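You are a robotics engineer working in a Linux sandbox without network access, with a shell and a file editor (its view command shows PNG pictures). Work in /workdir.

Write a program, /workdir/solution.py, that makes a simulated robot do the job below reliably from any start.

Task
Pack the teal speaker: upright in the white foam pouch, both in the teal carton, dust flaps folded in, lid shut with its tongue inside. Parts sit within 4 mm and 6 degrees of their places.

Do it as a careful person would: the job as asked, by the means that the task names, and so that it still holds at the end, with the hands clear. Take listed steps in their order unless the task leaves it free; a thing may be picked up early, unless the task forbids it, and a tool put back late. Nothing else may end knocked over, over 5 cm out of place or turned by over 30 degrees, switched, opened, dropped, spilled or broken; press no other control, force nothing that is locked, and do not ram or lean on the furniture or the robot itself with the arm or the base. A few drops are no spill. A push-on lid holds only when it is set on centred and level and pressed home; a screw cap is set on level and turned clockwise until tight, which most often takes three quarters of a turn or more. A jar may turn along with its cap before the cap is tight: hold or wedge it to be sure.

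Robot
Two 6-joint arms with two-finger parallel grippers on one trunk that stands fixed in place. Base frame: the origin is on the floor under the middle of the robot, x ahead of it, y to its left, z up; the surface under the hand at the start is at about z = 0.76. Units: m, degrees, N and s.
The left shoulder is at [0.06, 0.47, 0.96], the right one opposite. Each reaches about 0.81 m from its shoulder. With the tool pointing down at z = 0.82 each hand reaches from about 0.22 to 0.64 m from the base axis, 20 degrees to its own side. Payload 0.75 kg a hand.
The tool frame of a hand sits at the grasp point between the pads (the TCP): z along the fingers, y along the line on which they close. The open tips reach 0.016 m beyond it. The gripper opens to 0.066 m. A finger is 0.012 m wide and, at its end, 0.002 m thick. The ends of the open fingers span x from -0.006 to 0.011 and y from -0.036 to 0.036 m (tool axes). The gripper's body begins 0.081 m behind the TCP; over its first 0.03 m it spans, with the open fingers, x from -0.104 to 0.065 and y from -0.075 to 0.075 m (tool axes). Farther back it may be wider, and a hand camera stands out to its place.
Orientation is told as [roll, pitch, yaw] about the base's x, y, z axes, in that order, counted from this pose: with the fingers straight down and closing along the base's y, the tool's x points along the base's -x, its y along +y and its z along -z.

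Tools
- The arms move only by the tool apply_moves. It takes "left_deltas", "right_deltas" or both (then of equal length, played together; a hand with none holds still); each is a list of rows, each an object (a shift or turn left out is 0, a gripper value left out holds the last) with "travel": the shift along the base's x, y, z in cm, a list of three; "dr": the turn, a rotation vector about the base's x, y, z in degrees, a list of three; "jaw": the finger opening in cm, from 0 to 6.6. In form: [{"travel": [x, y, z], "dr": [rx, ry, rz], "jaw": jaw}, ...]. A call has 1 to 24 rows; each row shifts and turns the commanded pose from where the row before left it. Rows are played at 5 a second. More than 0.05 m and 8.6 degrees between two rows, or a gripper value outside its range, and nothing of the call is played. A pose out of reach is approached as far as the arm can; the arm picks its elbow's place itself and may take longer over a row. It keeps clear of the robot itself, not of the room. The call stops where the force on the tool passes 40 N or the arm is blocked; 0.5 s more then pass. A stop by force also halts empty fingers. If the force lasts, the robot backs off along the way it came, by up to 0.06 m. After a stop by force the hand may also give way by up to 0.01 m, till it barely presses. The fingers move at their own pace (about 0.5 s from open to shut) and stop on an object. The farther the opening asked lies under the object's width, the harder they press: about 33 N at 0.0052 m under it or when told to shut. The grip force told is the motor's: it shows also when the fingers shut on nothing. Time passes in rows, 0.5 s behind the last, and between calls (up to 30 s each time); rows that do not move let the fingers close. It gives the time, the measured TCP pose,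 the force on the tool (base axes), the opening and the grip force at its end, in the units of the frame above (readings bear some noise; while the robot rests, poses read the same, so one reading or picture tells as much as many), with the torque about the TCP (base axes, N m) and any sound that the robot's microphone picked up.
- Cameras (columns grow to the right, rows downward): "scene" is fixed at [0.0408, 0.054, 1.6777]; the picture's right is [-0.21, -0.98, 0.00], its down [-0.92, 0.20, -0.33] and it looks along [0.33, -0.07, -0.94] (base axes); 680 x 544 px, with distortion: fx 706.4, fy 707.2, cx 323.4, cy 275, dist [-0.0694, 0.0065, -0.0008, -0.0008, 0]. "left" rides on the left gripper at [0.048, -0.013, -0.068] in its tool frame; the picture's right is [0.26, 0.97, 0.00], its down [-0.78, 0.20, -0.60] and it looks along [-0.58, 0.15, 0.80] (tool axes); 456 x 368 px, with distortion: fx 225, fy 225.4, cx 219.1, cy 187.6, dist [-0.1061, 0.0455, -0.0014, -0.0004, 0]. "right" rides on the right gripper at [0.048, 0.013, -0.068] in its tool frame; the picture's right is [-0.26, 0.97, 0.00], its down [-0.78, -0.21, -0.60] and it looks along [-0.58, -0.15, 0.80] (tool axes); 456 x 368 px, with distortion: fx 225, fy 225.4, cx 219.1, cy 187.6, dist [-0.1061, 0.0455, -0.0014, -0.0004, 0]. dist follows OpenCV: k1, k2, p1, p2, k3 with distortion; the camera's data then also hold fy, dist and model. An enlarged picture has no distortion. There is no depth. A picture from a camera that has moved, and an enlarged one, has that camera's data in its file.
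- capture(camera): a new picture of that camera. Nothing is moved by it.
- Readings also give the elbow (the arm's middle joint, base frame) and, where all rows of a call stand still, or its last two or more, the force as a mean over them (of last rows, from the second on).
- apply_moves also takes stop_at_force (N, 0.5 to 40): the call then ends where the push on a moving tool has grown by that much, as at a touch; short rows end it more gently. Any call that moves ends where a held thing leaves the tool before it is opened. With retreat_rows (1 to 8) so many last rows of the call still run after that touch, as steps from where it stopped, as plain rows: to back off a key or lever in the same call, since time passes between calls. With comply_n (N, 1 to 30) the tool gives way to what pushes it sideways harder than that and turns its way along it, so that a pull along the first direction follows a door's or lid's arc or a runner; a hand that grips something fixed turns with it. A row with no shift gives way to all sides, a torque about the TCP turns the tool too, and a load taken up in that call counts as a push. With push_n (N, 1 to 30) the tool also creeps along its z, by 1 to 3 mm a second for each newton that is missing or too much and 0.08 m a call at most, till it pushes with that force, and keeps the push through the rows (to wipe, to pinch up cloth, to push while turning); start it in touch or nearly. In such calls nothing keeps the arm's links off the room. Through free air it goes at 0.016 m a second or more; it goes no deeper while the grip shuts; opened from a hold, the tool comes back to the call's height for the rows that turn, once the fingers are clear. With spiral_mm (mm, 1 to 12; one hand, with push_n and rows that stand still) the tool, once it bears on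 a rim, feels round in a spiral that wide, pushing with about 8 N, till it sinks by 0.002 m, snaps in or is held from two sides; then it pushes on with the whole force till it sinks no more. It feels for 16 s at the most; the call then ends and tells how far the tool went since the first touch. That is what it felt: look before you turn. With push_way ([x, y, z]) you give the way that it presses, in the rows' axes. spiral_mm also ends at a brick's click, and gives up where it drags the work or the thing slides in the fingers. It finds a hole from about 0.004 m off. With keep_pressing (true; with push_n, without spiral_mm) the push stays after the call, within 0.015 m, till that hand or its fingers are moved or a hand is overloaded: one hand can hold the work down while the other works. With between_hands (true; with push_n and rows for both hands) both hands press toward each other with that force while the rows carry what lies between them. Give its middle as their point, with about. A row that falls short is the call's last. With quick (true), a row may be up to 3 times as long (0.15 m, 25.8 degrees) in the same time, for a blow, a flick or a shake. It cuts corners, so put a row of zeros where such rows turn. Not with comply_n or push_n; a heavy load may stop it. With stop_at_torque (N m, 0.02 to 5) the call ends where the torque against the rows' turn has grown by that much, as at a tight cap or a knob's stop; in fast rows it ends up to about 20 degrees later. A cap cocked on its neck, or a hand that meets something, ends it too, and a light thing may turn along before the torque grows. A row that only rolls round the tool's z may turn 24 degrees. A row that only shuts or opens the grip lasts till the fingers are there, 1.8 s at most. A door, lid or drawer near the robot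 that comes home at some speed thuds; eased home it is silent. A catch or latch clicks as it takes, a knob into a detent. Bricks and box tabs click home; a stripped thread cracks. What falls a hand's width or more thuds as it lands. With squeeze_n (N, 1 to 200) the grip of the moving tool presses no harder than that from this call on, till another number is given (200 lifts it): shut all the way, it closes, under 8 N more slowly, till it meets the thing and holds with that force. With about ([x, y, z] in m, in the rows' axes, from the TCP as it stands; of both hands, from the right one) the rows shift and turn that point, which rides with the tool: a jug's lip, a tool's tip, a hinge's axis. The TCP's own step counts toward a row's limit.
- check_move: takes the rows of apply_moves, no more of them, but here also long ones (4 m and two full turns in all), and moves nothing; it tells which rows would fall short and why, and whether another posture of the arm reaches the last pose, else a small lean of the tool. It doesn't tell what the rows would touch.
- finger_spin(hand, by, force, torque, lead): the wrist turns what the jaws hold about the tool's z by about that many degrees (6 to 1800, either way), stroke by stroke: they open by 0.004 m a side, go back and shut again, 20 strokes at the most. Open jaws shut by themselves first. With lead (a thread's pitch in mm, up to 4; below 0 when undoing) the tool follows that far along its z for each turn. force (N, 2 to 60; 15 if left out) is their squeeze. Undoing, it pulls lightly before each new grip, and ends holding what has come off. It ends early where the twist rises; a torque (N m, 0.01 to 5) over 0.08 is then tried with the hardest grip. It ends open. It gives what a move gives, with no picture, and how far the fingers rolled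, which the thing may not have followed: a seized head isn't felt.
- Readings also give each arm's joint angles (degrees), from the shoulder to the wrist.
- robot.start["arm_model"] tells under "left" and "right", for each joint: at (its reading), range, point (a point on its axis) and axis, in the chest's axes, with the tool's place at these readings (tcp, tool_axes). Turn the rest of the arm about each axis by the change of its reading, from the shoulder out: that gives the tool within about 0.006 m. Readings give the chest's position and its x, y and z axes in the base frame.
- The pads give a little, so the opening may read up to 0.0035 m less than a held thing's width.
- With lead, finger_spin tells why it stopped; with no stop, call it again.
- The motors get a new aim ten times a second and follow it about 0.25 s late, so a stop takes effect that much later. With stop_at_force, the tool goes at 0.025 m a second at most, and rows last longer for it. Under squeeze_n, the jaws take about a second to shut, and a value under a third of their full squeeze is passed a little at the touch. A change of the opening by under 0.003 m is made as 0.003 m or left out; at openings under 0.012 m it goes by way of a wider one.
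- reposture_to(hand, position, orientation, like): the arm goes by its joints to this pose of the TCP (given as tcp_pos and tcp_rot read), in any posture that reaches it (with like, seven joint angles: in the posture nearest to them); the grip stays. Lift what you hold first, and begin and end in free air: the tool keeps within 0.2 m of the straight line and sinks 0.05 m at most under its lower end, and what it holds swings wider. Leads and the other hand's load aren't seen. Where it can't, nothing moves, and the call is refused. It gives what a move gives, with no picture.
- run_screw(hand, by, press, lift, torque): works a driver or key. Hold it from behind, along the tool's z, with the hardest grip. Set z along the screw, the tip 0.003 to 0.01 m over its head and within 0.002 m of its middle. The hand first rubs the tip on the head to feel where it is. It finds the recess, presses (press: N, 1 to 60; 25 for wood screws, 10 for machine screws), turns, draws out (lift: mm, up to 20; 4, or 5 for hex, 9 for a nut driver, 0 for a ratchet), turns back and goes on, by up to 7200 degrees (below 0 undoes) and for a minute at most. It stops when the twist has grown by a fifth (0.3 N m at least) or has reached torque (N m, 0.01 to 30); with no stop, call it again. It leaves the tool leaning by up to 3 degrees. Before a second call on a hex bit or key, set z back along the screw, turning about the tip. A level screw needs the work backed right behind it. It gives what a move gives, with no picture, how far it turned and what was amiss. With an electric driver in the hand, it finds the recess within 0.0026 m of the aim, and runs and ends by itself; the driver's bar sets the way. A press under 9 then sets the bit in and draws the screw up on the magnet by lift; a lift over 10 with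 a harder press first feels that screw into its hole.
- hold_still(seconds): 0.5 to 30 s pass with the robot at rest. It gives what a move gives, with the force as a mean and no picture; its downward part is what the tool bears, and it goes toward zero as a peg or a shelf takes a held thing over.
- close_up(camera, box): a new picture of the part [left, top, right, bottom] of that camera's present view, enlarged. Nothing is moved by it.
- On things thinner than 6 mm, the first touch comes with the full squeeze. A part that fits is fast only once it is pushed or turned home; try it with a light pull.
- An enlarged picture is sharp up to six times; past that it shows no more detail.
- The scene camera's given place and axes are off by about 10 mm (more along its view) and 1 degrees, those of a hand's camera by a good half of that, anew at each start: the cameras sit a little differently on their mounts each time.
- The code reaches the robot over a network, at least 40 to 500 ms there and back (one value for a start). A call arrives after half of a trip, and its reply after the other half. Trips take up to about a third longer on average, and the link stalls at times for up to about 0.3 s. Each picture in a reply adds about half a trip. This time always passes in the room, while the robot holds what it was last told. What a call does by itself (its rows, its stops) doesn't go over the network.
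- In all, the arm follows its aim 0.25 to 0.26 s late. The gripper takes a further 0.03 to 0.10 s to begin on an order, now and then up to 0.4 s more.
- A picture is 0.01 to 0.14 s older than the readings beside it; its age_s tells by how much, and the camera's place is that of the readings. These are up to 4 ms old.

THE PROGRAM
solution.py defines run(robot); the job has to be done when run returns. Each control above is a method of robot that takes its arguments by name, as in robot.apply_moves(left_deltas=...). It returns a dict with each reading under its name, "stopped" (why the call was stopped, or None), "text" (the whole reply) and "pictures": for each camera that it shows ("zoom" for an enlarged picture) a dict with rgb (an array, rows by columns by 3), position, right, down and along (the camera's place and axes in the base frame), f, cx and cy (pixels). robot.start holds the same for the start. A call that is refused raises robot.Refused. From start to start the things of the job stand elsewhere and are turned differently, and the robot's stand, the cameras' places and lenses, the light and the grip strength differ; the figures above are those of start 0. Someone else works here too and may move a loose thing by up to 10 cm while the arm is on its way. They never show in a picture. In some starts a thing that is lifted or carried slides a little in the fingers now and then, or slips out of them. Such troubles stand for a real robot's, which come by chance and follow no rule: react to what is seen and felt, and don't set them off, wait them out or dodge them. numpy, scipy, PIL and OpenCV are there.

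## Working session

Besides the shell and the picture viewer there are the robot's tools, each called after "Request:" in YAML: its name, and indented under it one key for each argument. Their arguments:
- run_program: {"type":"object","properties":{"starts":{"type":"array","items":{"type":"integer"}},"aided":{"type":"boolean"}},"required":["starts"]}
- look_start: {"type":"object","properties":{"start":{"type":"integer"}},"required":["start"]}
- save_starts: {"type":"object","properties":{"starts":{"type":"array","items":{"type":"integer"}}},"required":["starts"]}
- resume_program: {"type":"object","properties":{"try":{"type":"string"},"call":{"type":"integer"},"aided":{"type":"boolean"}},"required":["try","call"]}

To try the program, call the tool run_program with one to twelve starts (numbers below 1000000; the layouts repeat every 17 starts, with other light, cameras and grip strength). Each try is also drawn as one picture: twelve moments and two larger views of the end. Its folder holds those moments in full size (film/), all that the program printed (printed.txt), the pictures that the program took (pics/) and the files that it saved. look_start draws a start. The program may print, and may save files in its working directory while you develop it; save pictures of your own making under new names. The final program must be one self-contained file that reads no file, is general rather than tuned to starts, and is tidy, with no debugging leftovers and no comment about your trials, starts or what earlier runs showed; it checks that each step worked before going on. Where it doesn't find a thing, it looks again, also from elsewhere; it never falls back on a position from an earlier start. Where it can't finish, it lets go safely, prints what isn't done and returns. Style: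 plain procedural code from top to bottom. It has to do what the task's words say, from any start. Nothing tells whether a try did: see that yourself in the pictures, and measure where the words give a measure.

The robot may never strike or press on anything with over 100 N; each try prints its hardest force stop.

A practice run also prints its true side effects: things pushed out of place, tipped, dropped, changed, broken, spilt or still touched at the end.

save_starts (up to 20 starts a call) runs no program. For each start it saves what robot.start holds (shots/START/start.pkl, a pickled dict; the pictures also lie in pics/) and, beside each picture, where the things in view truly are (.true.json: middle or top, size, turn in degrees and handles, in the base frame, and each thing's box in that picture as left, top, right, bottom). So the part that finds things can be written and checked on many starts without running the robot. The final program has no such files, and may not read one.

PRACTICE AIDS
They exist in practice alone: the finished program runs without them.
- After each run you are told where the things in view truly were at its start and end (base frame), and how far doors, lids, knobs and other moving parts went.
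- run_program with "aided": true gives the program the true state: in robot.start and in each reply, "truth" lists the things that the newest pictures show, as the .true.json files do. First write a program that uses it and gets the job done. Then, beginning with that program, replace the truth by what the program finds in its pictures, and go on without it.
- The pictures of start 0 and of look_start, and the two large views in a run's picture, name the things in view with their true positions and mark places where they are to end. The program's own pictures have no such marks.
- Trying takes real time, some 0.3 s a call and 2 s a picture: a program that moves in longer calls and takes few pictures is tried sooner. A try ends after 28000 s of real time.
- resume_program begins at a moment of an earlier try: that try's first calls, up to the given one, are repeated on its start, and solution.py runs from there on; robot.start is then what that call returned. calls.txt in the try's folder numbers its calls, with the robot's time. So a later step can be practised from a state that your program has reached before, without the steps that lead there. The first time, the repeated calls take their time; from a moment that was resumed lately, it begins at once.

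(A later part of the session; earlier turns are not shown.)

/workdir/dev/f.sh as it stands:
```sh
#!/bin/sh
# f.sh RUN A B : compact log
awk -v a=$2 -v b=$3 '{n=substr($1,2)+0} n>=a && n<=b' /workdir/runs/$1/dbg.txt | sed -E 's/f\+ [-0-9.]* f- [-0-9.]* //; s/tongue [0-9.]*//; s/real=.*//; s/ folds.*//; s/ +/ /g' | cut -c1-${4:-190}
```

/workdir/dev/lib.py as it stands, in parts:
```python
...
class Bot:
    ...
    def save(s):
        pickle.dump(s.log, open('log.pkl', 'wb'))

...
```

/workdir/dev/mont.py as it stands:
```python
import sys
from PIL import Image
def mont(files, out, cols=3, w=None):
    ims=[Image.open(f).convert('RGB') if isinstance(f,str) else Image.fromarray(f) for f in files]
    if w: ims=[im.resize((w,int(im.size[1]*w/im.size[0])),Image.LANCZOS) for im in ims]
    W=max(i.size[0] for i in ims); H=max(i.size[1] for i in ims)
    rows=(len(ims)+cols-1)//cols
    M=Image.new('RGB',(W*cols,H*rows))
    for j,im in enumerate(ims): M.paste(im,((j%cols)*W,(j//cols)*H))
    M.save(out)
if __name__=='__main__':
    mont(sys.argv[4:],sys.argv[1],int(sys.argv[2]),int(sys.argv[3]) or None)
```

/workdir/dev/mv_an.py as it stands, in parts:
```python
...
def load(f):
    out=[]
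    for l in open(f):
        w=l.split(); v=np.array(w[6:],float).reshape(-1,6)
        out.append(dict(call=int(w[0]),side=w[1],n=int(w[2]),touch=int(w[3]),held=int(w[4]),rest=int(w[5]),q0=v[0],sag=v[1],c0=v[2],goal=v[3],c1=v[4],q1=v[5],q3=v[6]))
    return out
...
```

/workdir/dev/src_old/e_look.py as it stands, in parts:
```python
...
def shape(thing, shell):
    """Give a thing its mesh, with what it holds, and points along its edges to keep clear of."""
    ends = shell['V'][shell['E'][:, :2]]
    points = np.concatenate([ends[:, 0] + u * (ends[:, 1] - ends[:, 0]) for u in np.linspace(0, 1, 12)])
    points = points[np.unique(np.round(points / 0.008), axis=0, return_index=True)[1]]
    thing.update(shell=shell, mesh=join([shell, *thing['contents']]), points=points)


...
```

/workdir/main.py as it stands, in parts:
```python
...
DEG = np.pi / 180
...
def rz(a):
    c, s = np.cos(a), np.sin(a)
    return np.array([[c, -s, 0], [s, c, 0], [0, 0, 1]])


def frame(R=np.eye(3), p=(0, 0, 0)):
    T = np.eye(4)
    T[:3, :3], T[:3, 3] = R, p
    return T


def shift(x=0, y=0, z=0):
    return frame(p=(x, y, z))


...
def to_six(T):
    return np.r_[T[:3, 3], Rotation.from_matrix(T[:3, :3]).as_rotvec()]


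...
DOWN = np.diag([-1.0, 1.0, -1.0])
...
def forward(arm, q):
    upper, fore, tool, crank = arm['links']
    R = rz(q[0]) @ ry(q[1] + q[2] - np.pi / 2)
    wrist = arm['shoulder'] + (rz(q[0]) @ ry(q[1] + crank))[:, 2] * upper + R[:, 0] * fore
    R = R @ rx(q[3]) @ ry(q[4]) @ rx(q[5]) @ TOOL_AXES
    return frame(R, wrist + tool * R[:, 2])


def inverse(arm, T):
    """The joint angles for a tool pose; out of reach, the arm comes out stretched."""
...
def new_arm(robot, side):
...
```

```bash
cd /workdir && for r in 056_start35 056_start43; do echo $r; grep -h "settle\|lower\|==" runs/$r/dbg.txt | sed 's/  */ /g; s/\[ /[/g; s/ \]/]/g; s/real.*//' | cut -c1-190; done
```

```text
056_start35
[19] == move speaker right pitch 0 pouch t=43.8 
[26] settle [-0.1 -1.3 -0.3] turn [-0. 0.2 0.] elbow 87
[27] lower True [-0.7 0.3 -0.3]
[27] settle [-0.7 0.3 -0.3] turn [-0.2 0.3 0.] elbow 88
[40] settle [-2.1 -2.6 -0.6] [-2.4 -1.9 2.3] [-2.5 -3.9 2.] [-2.5 -3.3 2.5] [-2.5 -2.1 -0.1] [-1.5 -2. -0.4] [-3. -3.3 -0.4] turn [-0.9 -0.3 0.] elbow 47
[41] lower True [-2.2 -2.5 0.7]
[42] lower True [-2.1 -2.2 2.4]
[49] settle [-1.6 1.3 6.4] [-2.6 -3.9 -0.2] [-2.3 -2.6 -2.5] [-2.3 -2.4 -2.4] [-2.3 -2.4 -2.3] [-2.2 -2.4 -2.2] [-2.2 -2.4 -2.1] turn [-0.5 -0.3 -0.] elbow 49
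[53] == CENTRE right slant 7.9 t=90.8 
[60] settle [-2.3 -0.7 -2.9] [-0.2 0.4 -4.2] turn [-0.1 -0.4 0.2] elbow 50
[61] lower True [-0.4 0.8 1.9]
[61] settle [-0.4 0.8 1.9] turn [-0.4 -0.5 0.2] elbow 53
[70] == move pouch right pitch 0 [376. -46. 180.] t=118.6 
[77] settle [-0.8 -1.2 -1.7] [-0.8 -1.2 -3.3] [0.2 0.4 -3.4] turn [-0.2 -0.1 0.1] elbow 51
[78] lower True [-1.3 -1.3 -2.2]
[81] settle [-1.3 -1.3 -2.2] [-0.5 -0.9 -4.2] [-1.4 -2. -2.] [-0.8 -0.8 -2.2] turn [0.2 0. 0.1] elbow 53
[90] == move carton left pitch 0 [388. 135. 5.] t=144.5 
[116] settle [-2.2 3.4 0.2] [-0.9 2.1 -0.1] [-1.2 1.7 -0.] [-1.3 1.5 0.1] [-1.4 1.5 0.2] [-1.4 1.5 0.3] [-1.4 1.1 0.2] turn [-0.4 -0.5 0.] elbow 63
[117] lower True [-2.6 0.8 3.]
[118] settle [-2.6 0.8 3.] [-2.3 1.5 -0.] turn [0.4 -0.5 0.2] elbow 65
[128] == move pouch left pitch 10 carton t=207.5 
[142] settle [0.1 1.5 7.] [-1.1 1.5 4.] [-1.6 3.3 0.1] [-1.6 3.3 1.6] [-1.6 3.3 2.] [-1.8 3.1 2.2] [-1.3 3.1 3.4] turn [1.1 -0.3 0.1] elbow 47
[144] lower True [-0.9 1.9 -0.6]
[150] settle [-0.9 1.9 -0.6] [-0.9 1.9 -0.8] [-1.7 1.9 3.4] [0.2 1.4 3.3] [-0.2 1.5 2.8] [-0.8 1.6 3.8] [-1. 2.4 2.3] turn [0.6 -0.2 -0.] elbow 47
[159] settle [1. 1.4 0.4] [0. -1. 0.8] turn [0.5 0.2 0.1] elbow 65
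[160] lower True [0.2 0.7 0.2]
[161] lower True [-1.7 -0.3 -0.5]
[165] settle [-1. -0.3 3.1] [-1.9 2.9 -1.5] [-1.3 -0.3 -1.4] [0.5 0.5 -1.7] turn [0. -0.2 0.4] elbow 75
[174] settle [-1.4 0.5 0.4] turn [0.3 -0.2 0.1] elbow 67
[178] settle [-0.7 -0.6 0.9] turn [0.2 -0.3 -0.1] elbow 95
[187] settle [-2.4 1.3 -1.6] [0.5 -0.5 -0.5] turn [0.7 -0.6 0.1] elbow 80
[198] settle [-1.5 -0.1 -2.5] turn [-0.1 0.3 0.4] elbow 73
[201] settle [-4.7 2.1 -3.9] [0.3 0.5 -0.9] turn [-0.2 0.2 0.2] elbow 123
[204] CK lower_lid car [398, 138, 819] 5.0 t0 f+ 9.1 f- 9.1 lid 47.8 pou [398, 139, 809] 5.0 t0 spe [397, 138, 816] -175.0 t0 tongue 35.8 IN [-1.1 -0.9 4. 0.] [0.1 1. 4. 0.] t=362.9 
[211] settle [-1.4 0.9 -2.] [1.1 -0.8 -1.3] turn [0.1 -0.6 0.1] elbow 113
056_start43
[19] == move speaker right pitch 0 pouch t=42.1 
[26] settle [-0.7 -0.7 -0.3] turn [0.2 -0.2 0.2] elbow 89
[27] lower True [-0. -1. -1.3]
[27] settle [-0. -1. -1.3] turn [0.2 -0.2 0.1] elbow 90
[35] settle [-0.4 0.3 2.1] turn [0. -0.3 -0.3] elbow 77
[36] lower True [-0.4 -0.1 1.6]
[37] lower True [-0.2 -0.8 1.6]
[40] settle [-0.1 -0.3 5.3] [-1.7 -0.2 -1.1] [-0. 0.2 -0.9] turn [0.1 0.1 -0.3] elbow 84
[44] == CENTRE right slant 11.5 t=78.9 
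[51] settle [-1.3 -0.8 -0.7] [-0.8 -0.3 -0.7] [0.1 0.3 -0.7] turn [0.2 -0.1 -0.] elbow 84
[52] lower True [-0.3 0.2 -0.3]
[52] settle [-0.3 0.2 -0.3] turn [0.3 -0.1 -0.] elbow 86
[61] == move pouch right pitch 0 [246. -54. 90.] t=102.0 
[67] settle [-1.1 0.5 -0.4] [-0.6 -0.2 -0.3] turn [0.3 -0.1 -0.1] elbow 83
[68] lower True [-0.1 -0.3 -0.2]
[68] settle [-0.1 -0.3 -0.2] turn [0.3 -0.1 -0.1] elbow 85
[77] == move carton left pitch 0 [350. 135. 5.] t=124.7 
[97] settle [-0. -0.3 0.4] turn [0.2 0. -0.3] elbow 50
[98] lower True [0.2 -0.1 -0.5]
[99] settle [0.2 -0.1 -0.5] [-0.1 0.1 -0.7] turn [0.1 0.1 0.2] elbow 53
[109] == move pouch left pitch 0 carton t=181.2 
[120] settle [-0.1 1.5 -0.4] [0. -1.3 -0.9] [-0.7 0. -1.8] [0.7 -0.1 -2.9] turn [-0.4 -0.6 -0.] elbow 48
[121] lower True [0.3 0. 1.5]
[121] settle [0.3 0. 1.5] turn [-0.3 -0.4 -0.2] elbow 50
[131] settle [1.2 -1.4 0.9] [-1.2 1.5 0.] [0. 0.1 0.2] turn [-0.3 0.2 0.] elbow 82
[132] lower True [0.1 -1.2 0.4]
[133] lower True [-0.5 0.4 0.6]
[135] settle [-1. -0.1 4.8] [-0.7 -0.1 -0.3] turn [0.2 -0. -0.] elbow 91
[144] settle [-0.1 0.8 -0.] turn [0. -0.3 -0.1] elbow 76
[148] settle [0.3 0.1 0.7] turn [-0. 0.1 0.4] elbow 99
[156] settle [-0.3 1.7 -2.] turn [-0.4 -0.1 -0.1] elbow 86
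[168] settle [-0.4 -1.4 -3.5] [-0.6 0.5 1.3] turn [-0.2 -0.1 -0.3] elbow 94
[171] settle [-2.6 0.4 -4.] [-0.4 -0.3 -1.1] turn [-0. 0. 0.] elbow 130
[174] CK lower_lid car [333, 123, 819] 4.0 t0 f+ 9.4 f- 9.4 lid 48.9 pou [334, 121, 809] -175.0 t0 spe [336, 120, 816] 5.0 t0 tongue 36.4 IN [-1.9 1.2 4. 0.] [0.9 -2.1 4. 1.] t=326.1 
[182] settle [0. 1.6 -0.8] [1.3 1.1 -1.] [0.2 1.2 -1.] turn [-0.5 0.1 0.] elbow 120
```

```bash
cd /workdir && python3 - <<'EOF'
import sys; sys.path.insert(0,'dev')
from mv_an import *
M=load('runs/056_start35/moves.txt')
for m in M:
    if 33<=m['call']<=49 or 134<=m['call']<=143: print(m['call'],m['n'],'q',m['q1'].round(0),'sag',m['sag'],'cmd-q',m['c1']-m['q1'],'err',m['q1']-m['goal'])
EOF
```

```text
34 3 q [  51.   43.   47.   -0.   88. -107.] sag [ 0.07 -2.69  3.   -0.11 -3.    0.03] cmd-q [ 0.39 -2.77  3.49 -0.15 -3.85 -0.33] err [-0.02  0.09 -0.07  0.04  0.73  0.1 ]
35 1 q [  51.   43.   46.   -0.   89. -107.] sag [ 0.08 -2.75  3.   -0.1  -3.   -0.02] cmd-q [ 0.08 -2.77  3.59 -0.24 -4.31 -0.11] err [ 0.    0.02 -0.59  0.14  1.19 -0.17]
36 1 q [  51.   43.   46.   -0.   89. -107.] sag [ 0.08 -2.76  3.   -0.17 -3.    0.06] cmd-q [ 0.09 -2.8   3.05 -0.18 -4.09  0.21] err [-0.01  0.04 -0.05 -0.09  0.97  0.11]
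37 1 q [  51.   43.   46.   -0.   89. -107.] sag [ 0.08 -2.78  3.   -0.13 -3.    0.01] cmd-q [ 0.06 -2.78  3.09  0.03 -4.05 -0.12] err [ 0.03 -0.   -0.09 -0.07  0.93 -0.13]
38 1 q [  51.   43.   47.   -0.   88. -107.] sag [ 0.07 -2.78  3.   -0.1  -3.    0.07] cmd-q [ 0.09 -3.61  3.48 -0.26 -3.83  0.34] err [-0.02  0.03 -0.06  0.17  0.71 -0.  ]
39 1 q [  51.   43.   47.   -0.   88. -107.] sag [ 0.08 -2.79  3.   -0.18 -3.    0.08] cmd-q [ 0.07 -2.79  2.92 -0.24 -3.55  0.05] err [ 0.01 -0.01  0.08 -0.04  0.43  0.03]
40 1 q [  51.   43.   47.   -0.   88. -107.] sag [ 0.07 -2.79  2.96 -0.17 -3.    0.07] cmd-q [ 0.08 -2.86  3.12 -0.22 -4.15  0.05] err [-0.    0.07 -0.16  0.05  1.03  0.03]
41 4 q [  51.   46.   44.   -0.   90. -107.] sag [ 0.08 -2.83  3.   -0.2  -3.    0.07] cmd-q [ 0.02 -2.36  3.36 -0.14 -4.31  0.01] err [ 0.05  0.34 -0.78 -0.07  1.31  0.07]
42 7 q [  51.   54.   39.   -0.   91. -107.] sag [ 0.06 -3.    3.   -0.17 -3.    0.05] cmd-q [ 0.03 -2.26  3.12 -0.16 -4.03  0.04] err [ 0.04  0.06 -0.54 -0.01  1.15  0.01]
44 1 q [  51.   49.   49.   -1.   84. -107.] sag [ 0.06 -3.    3.   -0.18 -3.    0.07] cmd-q [ 0.13 -3.78  3.32 -0.32 -3.96  0.14] err [-0.07 -0.02  0.1   0.05  0.84 -0.08]
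45 1 q [  51.   49.   49.   -0.   83. -107.] sag [ 0.1  -2.98  2.94 -0.21 -3.    0.1 ] cmd-q [ 0.08 -3.01  2.55 -0.13 -3.36  0.06] err [0.02 0.03 0.38 0.01 0.24 0.04]
46 1 q [  51.   49.   50.   -0.   83. -107.] sag [ 0.09 -3.    2.74 -0.21 -3.    0.09] cmd-q [ 0.1  -2.89  2.57 -0.28 -3.65  0.1 ] err [-0.01 -0.11  0.17  0.07  0.53 -0.  ]
47 1 q [  51.   49.   50.   -0.   83. -107.] sag [ 0.1  -2.95  2.65 -0.23 -3.    0.1 ] cmd-q [ 0.1  -2.94  2.67 -0.28 -3.81  0.09] err [ 0.   -0.01 -0.01  0.05  0.69  0.01]
48 1 q [  51.   49.   49.   -0.   83. -107.] sag [ 0.1  -2.94  2.66 -0.23 -3.    0.1 ] cmd-q [ 0.11 -2.96  2.71 -0.28 -3.82  0.1 ] err [-0.01  0.01 -0.05  0.05  0.7  -0.  ]
49 1 q [  51.   49.   49.   -0.   83. -107.] sag [ 0.1  -2.95  2.68 -0.23 -3.    0.1 ] cmd-q [ 0.1  -2.95  2.7  -0.26 -3.8   0.09] err [ 0.   -0.01 -0.01  0.03  0.68  0.01]
134 6 q [-63.  50.  45.   9.  74. 111.] sag [ 0.06 -3.    3.    0.13 -3.    0.06] cmd-q [-0.31 -2.    4.57  0.9  -4.5  -0.99] err [ 0.06 -0.2  -1.15 -0.68  1.38  0.79]
136 4 q [-63.  50.  47.   9.  72. 110.] sag [ 0.01 -2.85  3.    0.64 -3.   -0.54] cmd-q [-0.06 -1.71  4.15  0.77 -4.48 -1.15] err [ 0.07 -0.34 -0.73 -0.04  1.36  0.36]
137 1 q [-63.  51.  47.   9.  72. 110.] sag [-0.04 -2.67  3.    0.66 -3.   -0.72] cmd-q [-0.29 -1.7   3.9   0.66 -4.26 -0.85] err [-0.05 -0.17 -0.48  0.    1.14 -0.14]
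138 1 q [-63.  51.  47.  10.  72. 110.] sag [-0.01 -2.59  3.    0.64 -3.   -0.66] cmd-q [ 0.04 -1.9   3.74  0.53 -4.44 -0.53] err [-0.05  0.11 -0.32  0.11  1.32  0.13]
139 1 q [-63.  51.  47.  10.  72. 110.] sag [-0.01 -2.64  3.    0.59 -3.   -0.72] cmd-q [-0.01 -2.58  3.17  0.6  -4.32 -0.73] err [ 0.   -0.06 -0.17 -0.02  1.2   0.01]
140 1 q [-63.  51.  47.  10.  72. 110.] sag [-0.01 -2.61  3.    0.59 -3.   -0.74] cmd-q [-0.01 -2.59  3.04  0.6  -4.16 -0.72] err [ 0.   -0.02 -0.04 -0.01  1.04 -0.02]
141 1 q [-64.  51.  47.  10.  72. 110.] sag [-0.01 -2.6   3.    0.59 -3.   -0.75] cmd-q [ 0.05 -2.61  3.05  0.5  -4.11 -0.64] err [-0.06  0.01 -0.05  0.1   0.99 -0.11]
142 1 q [-63.  51.  47.  10.  72. 110.] sag [ 0.02 -2.61  3.    0.54 -3.   -0.71] cmd-q [-0.02 -2.65  3.31  0.71 -4.32 -0.68] err [ 0.04  0.04 -0.31 -0.08  1.2  -0.03]
143 5 q [-64.  54.  45.  10.  72. 110.] sag [ 0.   -2.63  3.    0.58 -3.   -0.7 ] cmd-q [ 0.04 -1.01  2.35  0.47 -3.49 -0.79] err [-0.04 -0.81  0.23  0.11  0.37 -0.17]
```

```bash
cd /workdir && python3 - <<'EOF'
import sys; sys.path.insert(0,'dev')
from mv_an import *
from main import *
arm=dict(links=(0.3059,0.3,0.2,0.197),shoulder=np.zeros(3))
M=load('runs/056_start35/moves.txt')
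for m in M:
    if m['side']=='r' and m['call']<=34 or m['side']=='r' and m['n']>8 and m['call']<90: print(m['call'],m['n'],m['held'],'q',m['q1'].round(0),'cmd-q',(m['c1']-m['q1']).round(1),'err',(m['q1']-m['goal']).round(1))
EOF
grep -n " ! " runs/056_start35/dbg.txt | cut -c1-250 | head
```

```text
4 11 0 q [ -8. -22. 114.   1.  89.  -8.] cmd-q [ 0.9  0.4  0.2 -1.2 -1.5  0.8] err [-1.2  0.4 -0.6  1.2  1.4 -1.1]
7 14 0 q [51. 38. 47.  0. 88. -1.] cmd-q [ 0.7  0.1 -0.8 -1.2 -0.3 -0. ] err [ 0.7  0.3  0.9 -0.  -0.8  0.7]
10 11 0 q [51. 39. 45. -2. 93. 80.] cmd-q [-0.   0.9 -2.1  0.5  1.2  0.2] err [ 0.1 -0.7  1.4 -1.6 -1.5  0.4]
13 9 0 q [ 50.   2. 101.   1.  49.  18.] cmd-q [ 0.2 -0.6  0.1 -1.3 -0.4  0.8] err [-0.2 -0.2 -1.3  1.8  1.2 -1.2]
16 13 0 q [ 51.  42.  41.  -1.  91. -82.] cmd-q [ 0.5 -2.4  3.9 -0.8 -4.3 -0.1] err [ 0.3  3.3 -4.7 -0.5  4.3  0.8]
18 8 0 q [ 49.  40.  41.   0.  92. -24.] cmd-q [ 0.3 -2.4  1.9 -1.4 -1.9  0.7] err [-0.3 -1.2  0.7  0.7 -1.  -0.2]
20 11 0 q [  51.   40.   43.   -1.   90. -107.] cmd-q [ 0.3 -3.3  4.9 -0.5 -4.8 -0.2] err [ 0.5  0.8 -2.1 -1.   2.6  0.3]
22 7 0 q [ 37.  24.  71.   0.  85. -58.] cmd-q [ 0.3 -2.   1.6 -1.2 -2.1  0.9] err [-0.5 -1.2  1.8  0.7 -0.8 -0.5]
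24 6 0 q [ 40.  27.  86.  -0.  67. -56.] cmd-q [ 0.7 -0.   0.9 -1.5 -1.9  1.3] err [ 0.1 -0.5  0.9  0.3 -0.5 -0.5]
26 4 0 q [ 40.  29.  87.  -0.  65. -56.] cmd-q [ 0.2 -0.   0.8 -1.3 -2.   1.2] err [-0.  -0.   0.1 -0.2  0.   0. ]
27 4 0 q [ 40.  31.  88.  -0.  62. -55.] cmd-q [ 0.7 -0.2  1.1 -1.3 -2.2  1.2] err [ 0.1  0.1 -0.1  0.   0.3  0.1]
29 4 1 q [ 40.  29.  86.  -0.  65. -55.] cmd-q [ 0.4 -2.   0.1 -1.3 -1.9  0.8] err [0.  0.3 0.  0.  0.1 0.1]
30 17 1 q [  50.   22.   80.   -1.   75. -109.] cmd-q [ 0.2 -2.5  2.  -0.1 -3.5 -0.2] err [ 0.5  0.6 -1.  -1.2  1.3  0.8]
32 11 1 q [  51.   43.   45.   -0.   88. -107.] cmd-q [ 0.1 -2.8  3.8 -0.1 -4.1  0.3] err [-0.1  1.2 -1.9 -0.1  0.9  0.1]
34 3 1 q [  51.   43.   47.   -0.   88. -107.] cmd-q [ 0.4 -2.8  3.5 -0.1 -3.8 -0.3] err [-0.   0.1 -0.1  0.   0.7  0.1]
55 20 0 q [51. 39. 43. -1. 96. 72.] cmd-q [-0.  -0.5 -1.2  0.3  0.8  0.3] err [-0.2 -3.3  4.6 -0.6 -3.6 -0.1]
84 9 1 q [53. 42. 64.  0. 76. 50.] cmd-q [ 0.3 -0.8 -1.6 -0.2  0.7 -0.2] err [-0.1  0.9 -1.   0.5  1.1 -0.3]
114:[175]   ! apply_moves None heard: thud
118:[179]   ! apply_moves None heard: thud
123:[188]   ! apply_moves None heard: thud
133:[202]   ! apply_moves None heard: thud, thud
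148:[213]   ! apply_moves None heard: thud
157:[218]   ! apply_moves None heard: thud, thud
```

```bash
cd /workdir && python3 - <<'EOF'
import sys, pickle, json, glob; sys.path.insert(0,'dev')
from mv_an import *
from main import *
class R: pass
r=R(); r.start=pickle.load(open('shots/0/start.pkl','rb'))
for s in (35,36,37,43):
  M=load(f'runs/056_start{s}/moves.txt')
  for side in ('left','right'):
    arm=new_arm(r,side); A=[m for m in M if m['side']==side[0] and not m['touch']]
    T0=forward(arm,A[0]['q0']*DEG); rows=[];y=[];dp=[]
    for m in A:
        C,Q=forward(arm,m['c1']*DEG),forward(arm,m['q1']*DEG)
        w=Rotation.from_matrix(C[:3,:3]@Q[:3,:3].T).as_rotvec()/DEG
        B=rz(m['q1'][0]*DEG)
        rows.append(np.c_[Q[:3,:3],B[:,1]]); y.append(w); dp.append((C-Q)[:3,3]*1000)
    rows=np.concatenate(rows);y=np.concatenate(y); x=np.linalg.lstsq(rows,y,rcond=None)[0]
    print(s,side[0],'start pos',(T0[:3,3]*1000).round(1),'rot in tool',to_six(inv(frame(DOWN))@T0)[3:]/DEG,'fit tool',x[:3],'pitch',x[3].round(2),'res',np.std(rows@x-y).round(2),'dp',np.mean(dp,0),np.std(dp,0))
EOF
```

```text
35 l start pos [ 330.6  125.1 1003. ] rot in tool [-0.8  0.7  0.2] fit tool [-1.12  0.85 -0.09] pitch -1.69 res 0.48 dp [ 2.1  -1.68  4.11] [2.03 2.29 7.11]
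35 r start pos [ 266.1 -113.7 1075.8] rot in tool [ 0.8  0.5 -0.3] fit tool [ 1.28  0.73 -0.01] pitch -2.02 res 0.48 dp [3.05 2.74 7.69] [2.18 2.36 7.4 ]
36 l start pos [ 330.6  124.  1003. ] rot in tool [-1.    0.8   0.31] fit tool [-0.92  0.83 -0.06] pitch -1.6 res 0.48 dp [ 1.77 -1.7   2.72] [2.28 2.57 7.09]
36 r start pos [ 261.9 -123.  1090.6] rot in tool [ 1.   0.5 -0.2] fit tool [ 1.12  0.31 -0.  ] pitch -1.43 res 0.47 dp [2.82 3.31 2.88] [2.11 2.84 6.93]
37 l start pos [ 275.9   87.1 1051.7] rot in tool [-1.2   0.7   0.21] fit tool [-0.93  0.58  0.25] pitch -1.54 res 0.5 dp [ 2.21 -2.64  0.64] [1.99 2.47 6.73]
37 r start pos [ 260.2 -126.9 1083.6] rot in tool [ 1.    0.6  -0.21] fit tool [ 0.97  1.16 -0.09] pitch -1.39 res 0.45 dp [ 1.08 -0.22  0.92] [1.93 2.78 5.3 ]
43 l start pos [ 337.   705.8 1070.6] rot in tool [ 1.1   1.1  -0.11] fit tool [ 0.73  0.95 -0.01] pitch -1.56 res 0.44 dp [ 0.9  -3.32  1.62] [1.97 2.59 6.6 ]
43 r start pos [ 310.9 -169.  1087.4] rot in tool [ 0.9   0.6  -0.21] fit tool [ 0.93  0.7  -0.11] pitch -1.5 res 0.52 dp [2.78 3.28 3.04] [2.11 2.94 6.79]
```

```bash
cd /workdir && python3 - <<'EOF'
import sys, pickle, json, glob; sys.path.insert(0,'dev')
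from mv_an import *
from main import *
class R: pass
r=R(); r.start=pickle.load(open('shots/0/start.pkl','rb'))
print([ (pickle.load(open(f,'rb'))['left_tcp_rot'], ) for f in sorted(glob.glob('shots/*/start.pkl'))[:3]])
mx=[np.abs(np.r_[d['left_tcp_rot'],d['right_tcp_rot']]).max() for d in (pickle.load(open(f,'rb')) for f in glob.glob('shots/*/start.pkl'))]; print(len(mx),max(mx))
for s in (35,36,37,43):
  M=load(f'runs/056_start{s}/moves.txt')
  for side in ('left','right'):
    arm=new_arm(r,side); A=[m for m in M if m['side']==side[0] and not m['touch']]
    if s==37 and side=='right': A=[m for m in A if m['call']<30]
    T0=forward(arm,A[0]['q0']*DEG); E=frame((inv(frame(DOWN))@T0)[:3,:3])
    def res(x, A=A):
        out=[]
        for m in A:
            d=m['goal']-(m['q3'] if m['n']>3 else m['q0']); 
            if m['n']<=3: continue
            q=m['q1']*DEG; way=np.clip(d/0.5,-1,1)
            c=inverse(arm,shift(*x[:3]/1000)@forward(arm,m['c1']*DEG)@inv(E))/DEG-m['q1']
            reach=norm((forward(arm,q)[:3,3]-arm['shoulder'])[:2])
            model=way*x[3:9]+np.array([0,x[9]+x[12]*(reach-0.45)/0.1+x[13]*m['held'],x[10]+x[14]*m['held'],0,x[11],0])
            out.append(c-model)
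        return np.array(out)
    f=least_squares(lambda x: np.r_[res(x).ravel(),x[:3]/30],np.zeros(15),loss='soft_l1',f_scale=0.3)
    print(s,side[0],'dp',f.x[:3].round(1),'play',f.x[3:9],'sag',f.x[9:],'res',res(f.x).std(0))
EOF
```

```text
[([0.7, 1.0, -0.1],), ([-1.0, 1.1, 0.1],), ([0.9, 0.7, -0.1],)]
34 1.3
35 l dp [ 2.  -0.4  7.7] play [0.16 0.71 0.66 0.16 0.18 0.26] sag [-0.49 -0.94  0.   -0.44 -0.22 -0.42] res [0.19 0.27 0.48 0.29 0.47 0.27]
35 r dp [-0.9 -2.6 11.8] play [0.28 0.68 0.22 0.17 0.18 0.28] sag [-1.19 -0.81  0.41 -0.4  -0.84  0.55] res [0.14 0.57 1.   0.2  0.72 0.15]
36 l dp [ 0.8 -0.4  9.8] play [0.22 0.66 0.49 0.14 0.14 0.31] sag [-0.87 -0.75  0.09 -0.33 -0.52  0.21] res [0.15 0.41 0.57 0.21 0.37 0.25]
36 r dp [-0.6 -1.1 10.5] play [0.22 0.66 0.44 0.2  0.11 0.3 ] sag [-0.97 -0.87  0.25 -0.27 -0.39 -0.02] res [0.16 0.31 0.41 0.14 0.32 0.25]
37 l dp [-0.9 -0.2 10.7] play [0.3  0.8  0.44 0.04 0.07 0.22] sag [-0.99 -0.61 -0.1  -0.38 -0.47  0.02] res [0.21 0.17 0.33 0.17 0.25 0.25]
37 r dp [ 1.7 -1.   4.2] play [0.21 0.49 0.37 0.28 0.1  0.36] sag [-0.54 -0.49 -0.47 -0.25  0.    0.  ] res [0.09 0.19 0.25 0.15 0.19 0.18]
43 l dp [1.  1.4 8.2] play [0.38 0.68 0.54 0.15 0.17 0.38] sag [-0.97 -0.42 -0.23 -0.49 -0.25 -0.31] res [0.18 0.22 0.39 0.42 0.37 0.39]
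43 r dp [-1.2 -1.5  7.5] play [0.35 0.69 0.45 0.21 0.07 0.3 ] sag [-0.96 -0.42  0.03 -0.48 -0.22 -0.18] res [0.16 0.28 0.21 0.18 0.24 0.19]
```

```bash
cd /workdir && python3 - <<'EOF'
from PIL import Image
import numpy as np
ims=[]
for i in (182,196,204,210):
    a=np.array(Image.open(f'runs/055_start43/pics/{i}_zoom.png').convert('RGB')); a=(255*(a/255.)**0.6).astype(np.uint8)
    h,w=a.shape[:2]; ims.append(Image.fromarray(a[h//5:, :]).resize((660,430),Image.LANCZOS))
m=Image.new('RGB',(1320,860))
for k,i in enumerate(ims): m.paste(i,(660*(k%2),430*(k//2)))
m.save('/tmp/m.png')
EOF
```

```text
(no output)
```

View /tmp/m.png

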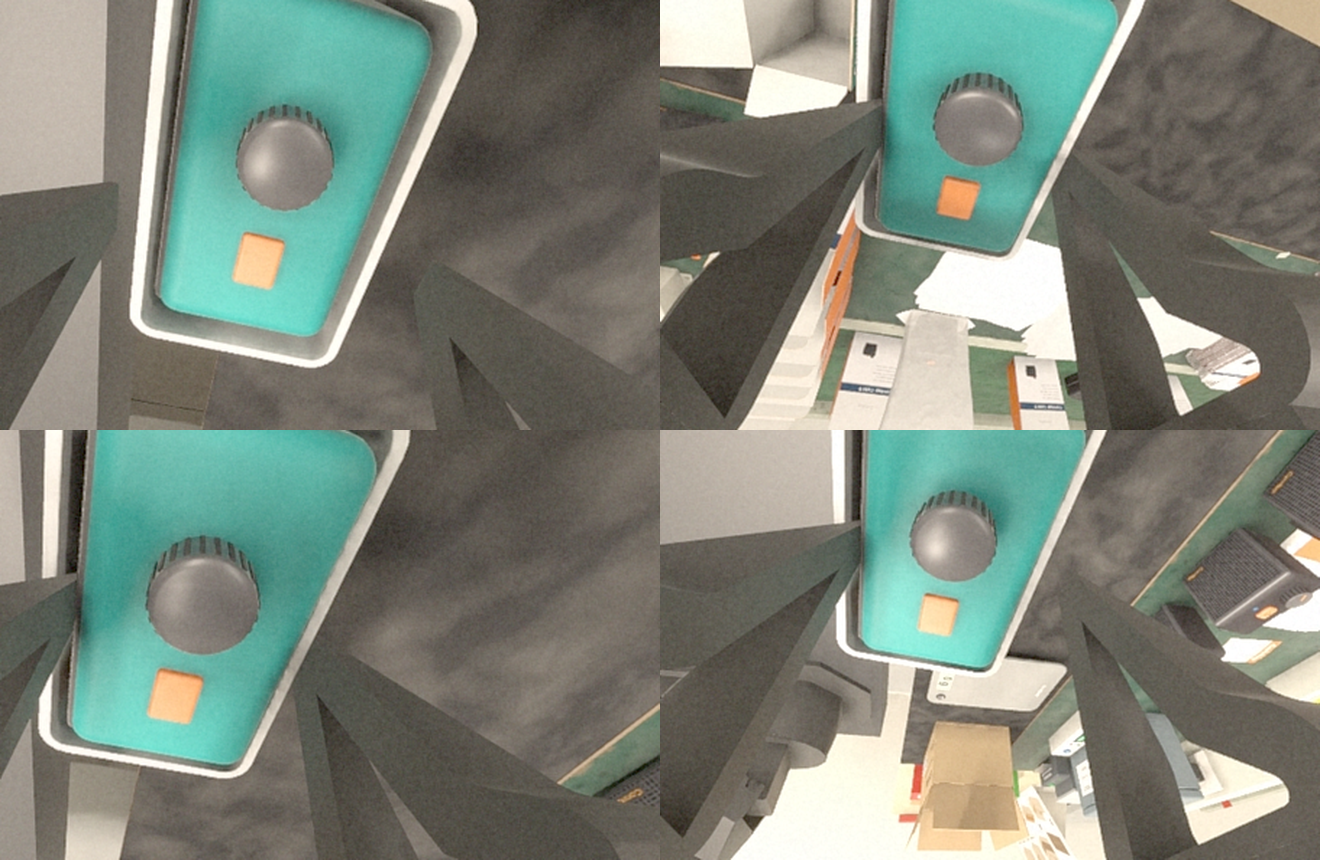

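```bash
cd /workdir && grep -h "  hold" runs/05[2346]*/dbg.txt | grep "gap 0.05[5-8]" | sed 's/  */ /g' | awk '{print $3,$6}' | sort | uniq -c | sort -k3 | awk '{printf "%s:%s(%s) ", $3,$1,substr($2,1,1)}'; echo; grep -H "  hold" runs/05[2346]*/dbg.txt | grep "gap 0.05[5-8]" | grep "q0\.[0-6]" | sed 's/  */ /g' | cut -c1-160; echo; grep -h "  hold" runs/05[2346]*/dbg.txt | grep "gap 0.05[0-4]\|gap 0.04" | sed 's/  */ /g' | awk '{print $3,$6}' | sort | uniq -c | sort -k3 | awk '{printf "%s:%s(%s) ", $3,$1,substr($2,1,1)}'
```

```text
q0.37:1(F) q0.63:1(T) q0.66:1(T) q0.68:2(T) q0.70:1(T) q0.72:1(T) q0.73:1(T) q0.75:1(T) q0.76:1(T) q0.77:1(T) q0.78:1(T) q0.79:2(T) q0.83:2(T) q0.86:1(T) q0.89:2(T) q0.91:4(T) q0.92:1(T) q0.94:1(T) q0.95:2(T) q0.96:1(T) q0.97:3(T) q0.98:11(T) q0.99:4(T) q1.00:46(T) 
runs/052_start17/dbg.txt:[118] hold True fit 67 q0.68 gap 0.0566 change [-0.2 -0.3 -0. 0.1 -0.1 0. ] tips [-0.9 0.1 69. ]
runs/054_start26/dbg.txt:[104] hold True fit 60 q0.66 gap 0.0564 change [ 1.4 -0.3 0.1 -0.2 0.2 0. ] tips [-1.1 0.1 69.2]
runs/054_start33/dbg.txt:[127] hold True fit 66 q0.68 gap 0.0564 change [ 0.1 -0.7 -0.5 0.1 0. -0. ] tips [-1. 0.4 70.7]
runs/056_start36/dbg.txt:[141] hold True fit 69 q0.63 gap 0.0565 change [-0. -0.2 -0.2 0.8 -0.1 -0.1] tips [-0.1 0.1 70. ]
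runs/056_start37/dbg.txt:[77] hold False fit 72 q0.37 gap 0.0564 change [-0. -0. -0. -0. 0. -0.] tips [-0.2 0.5 69.2]

q0.64:1(T) q0.70:2(T) q0.79:1(T) q0.82:1(T) q0.84:1(T) q0.85:1(T) q0.86:1(T) q0.87:2(T) q0.88:1(T) q0.89:3(T) q0.90:5(T) q0.91:5(T) q0.92:7(T) q0.93:4(T) q0.94:6(T) q0.95:8(T) q0.96:3(T) q0.97:10(T) q0.98:10(T) q0.99:3(T) q1.00:3(T) 
```

```bash
cd /workdir && sh dev/f.sh 056_start37 66 82 | cut -c1-170; python3 dev/mont.py /tmp/m.png 3 440 runs/056_start37/fit_067.jpg runs/056_start36/fit_069.jpg runs/054_start26/fit_060.jpg runs/054_start33/fit_066.jpg runs/052_start17/fit_067.jpg runs/054_start24/fit_066.jpg
```

```text
[66] look r pouch fit 65 q1.00 change [ 0.1 -0.1 -0.3 -0. ] tilt [ 0. -0.2] vs truth [ 0.7 4.2 -0.2]
[68] look r pouch fit 66 q0.98 change [-0. 0. 0. 0.] tilt [-0. 0.] vs truth [ 0.8 4.2 -0.2]
[72] settle [-0.6 0.9 1. ] [-0.4 1. 0.5] [0.8 0.3 0.5] [-0.4 -0.6 0.6] turn [-0.1 0.1 -0.1] elbow 86
[73] lower True [-0.3 -0.4 -0.6]
[73] settle [-0.3 -0.4 -0.6] turn [-0.2 0.1 -0.1] elbow 88
[74] jaw 0 {'squeeze_n': 25} 0.0564 23.3 pou [439, -200, 805] 123.0 t0 spe [438, -199, 812] 123.0 t0
[75] CK pick car [371, 135, 819] 3.0 t0 lid 140.1 pou [438, -201, 822] 123.0 t0 spe [438, -200, 829] 123.0 t0 t=167.1 
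[77] hold False fit 72 q0.37 gap 0.0564 change [-0. -0. -0. -0. 0. -0.] tips [-0.2 0.5 69.2]
[79] jaw 0.066 {} 0.066 0.0 pou [305, -54, 805] 150.0 t0 spe [304, -54, 812] 150.0 t0
[82] look r pouch fit 73 q1.00 change [-16.2 2.3 -0.7 0.2] tilt [ 0. -0.1] vs truth [-0.3 2.9 -0.7]
[82] SHOWS pouch True q [1. 0.29] seat [1.1 0.2] true [0.9 0.5 4. 0. ] 
[82] CK carry car [371, 135, 819] 3.0 t0 lid 140.1 pou [305, -54, 805] 150.0 t0 spe [304, -54, 812] 150.0 t0 t=179.2 
[82] == move pouch left pitch 0 carton t=179.2 
```

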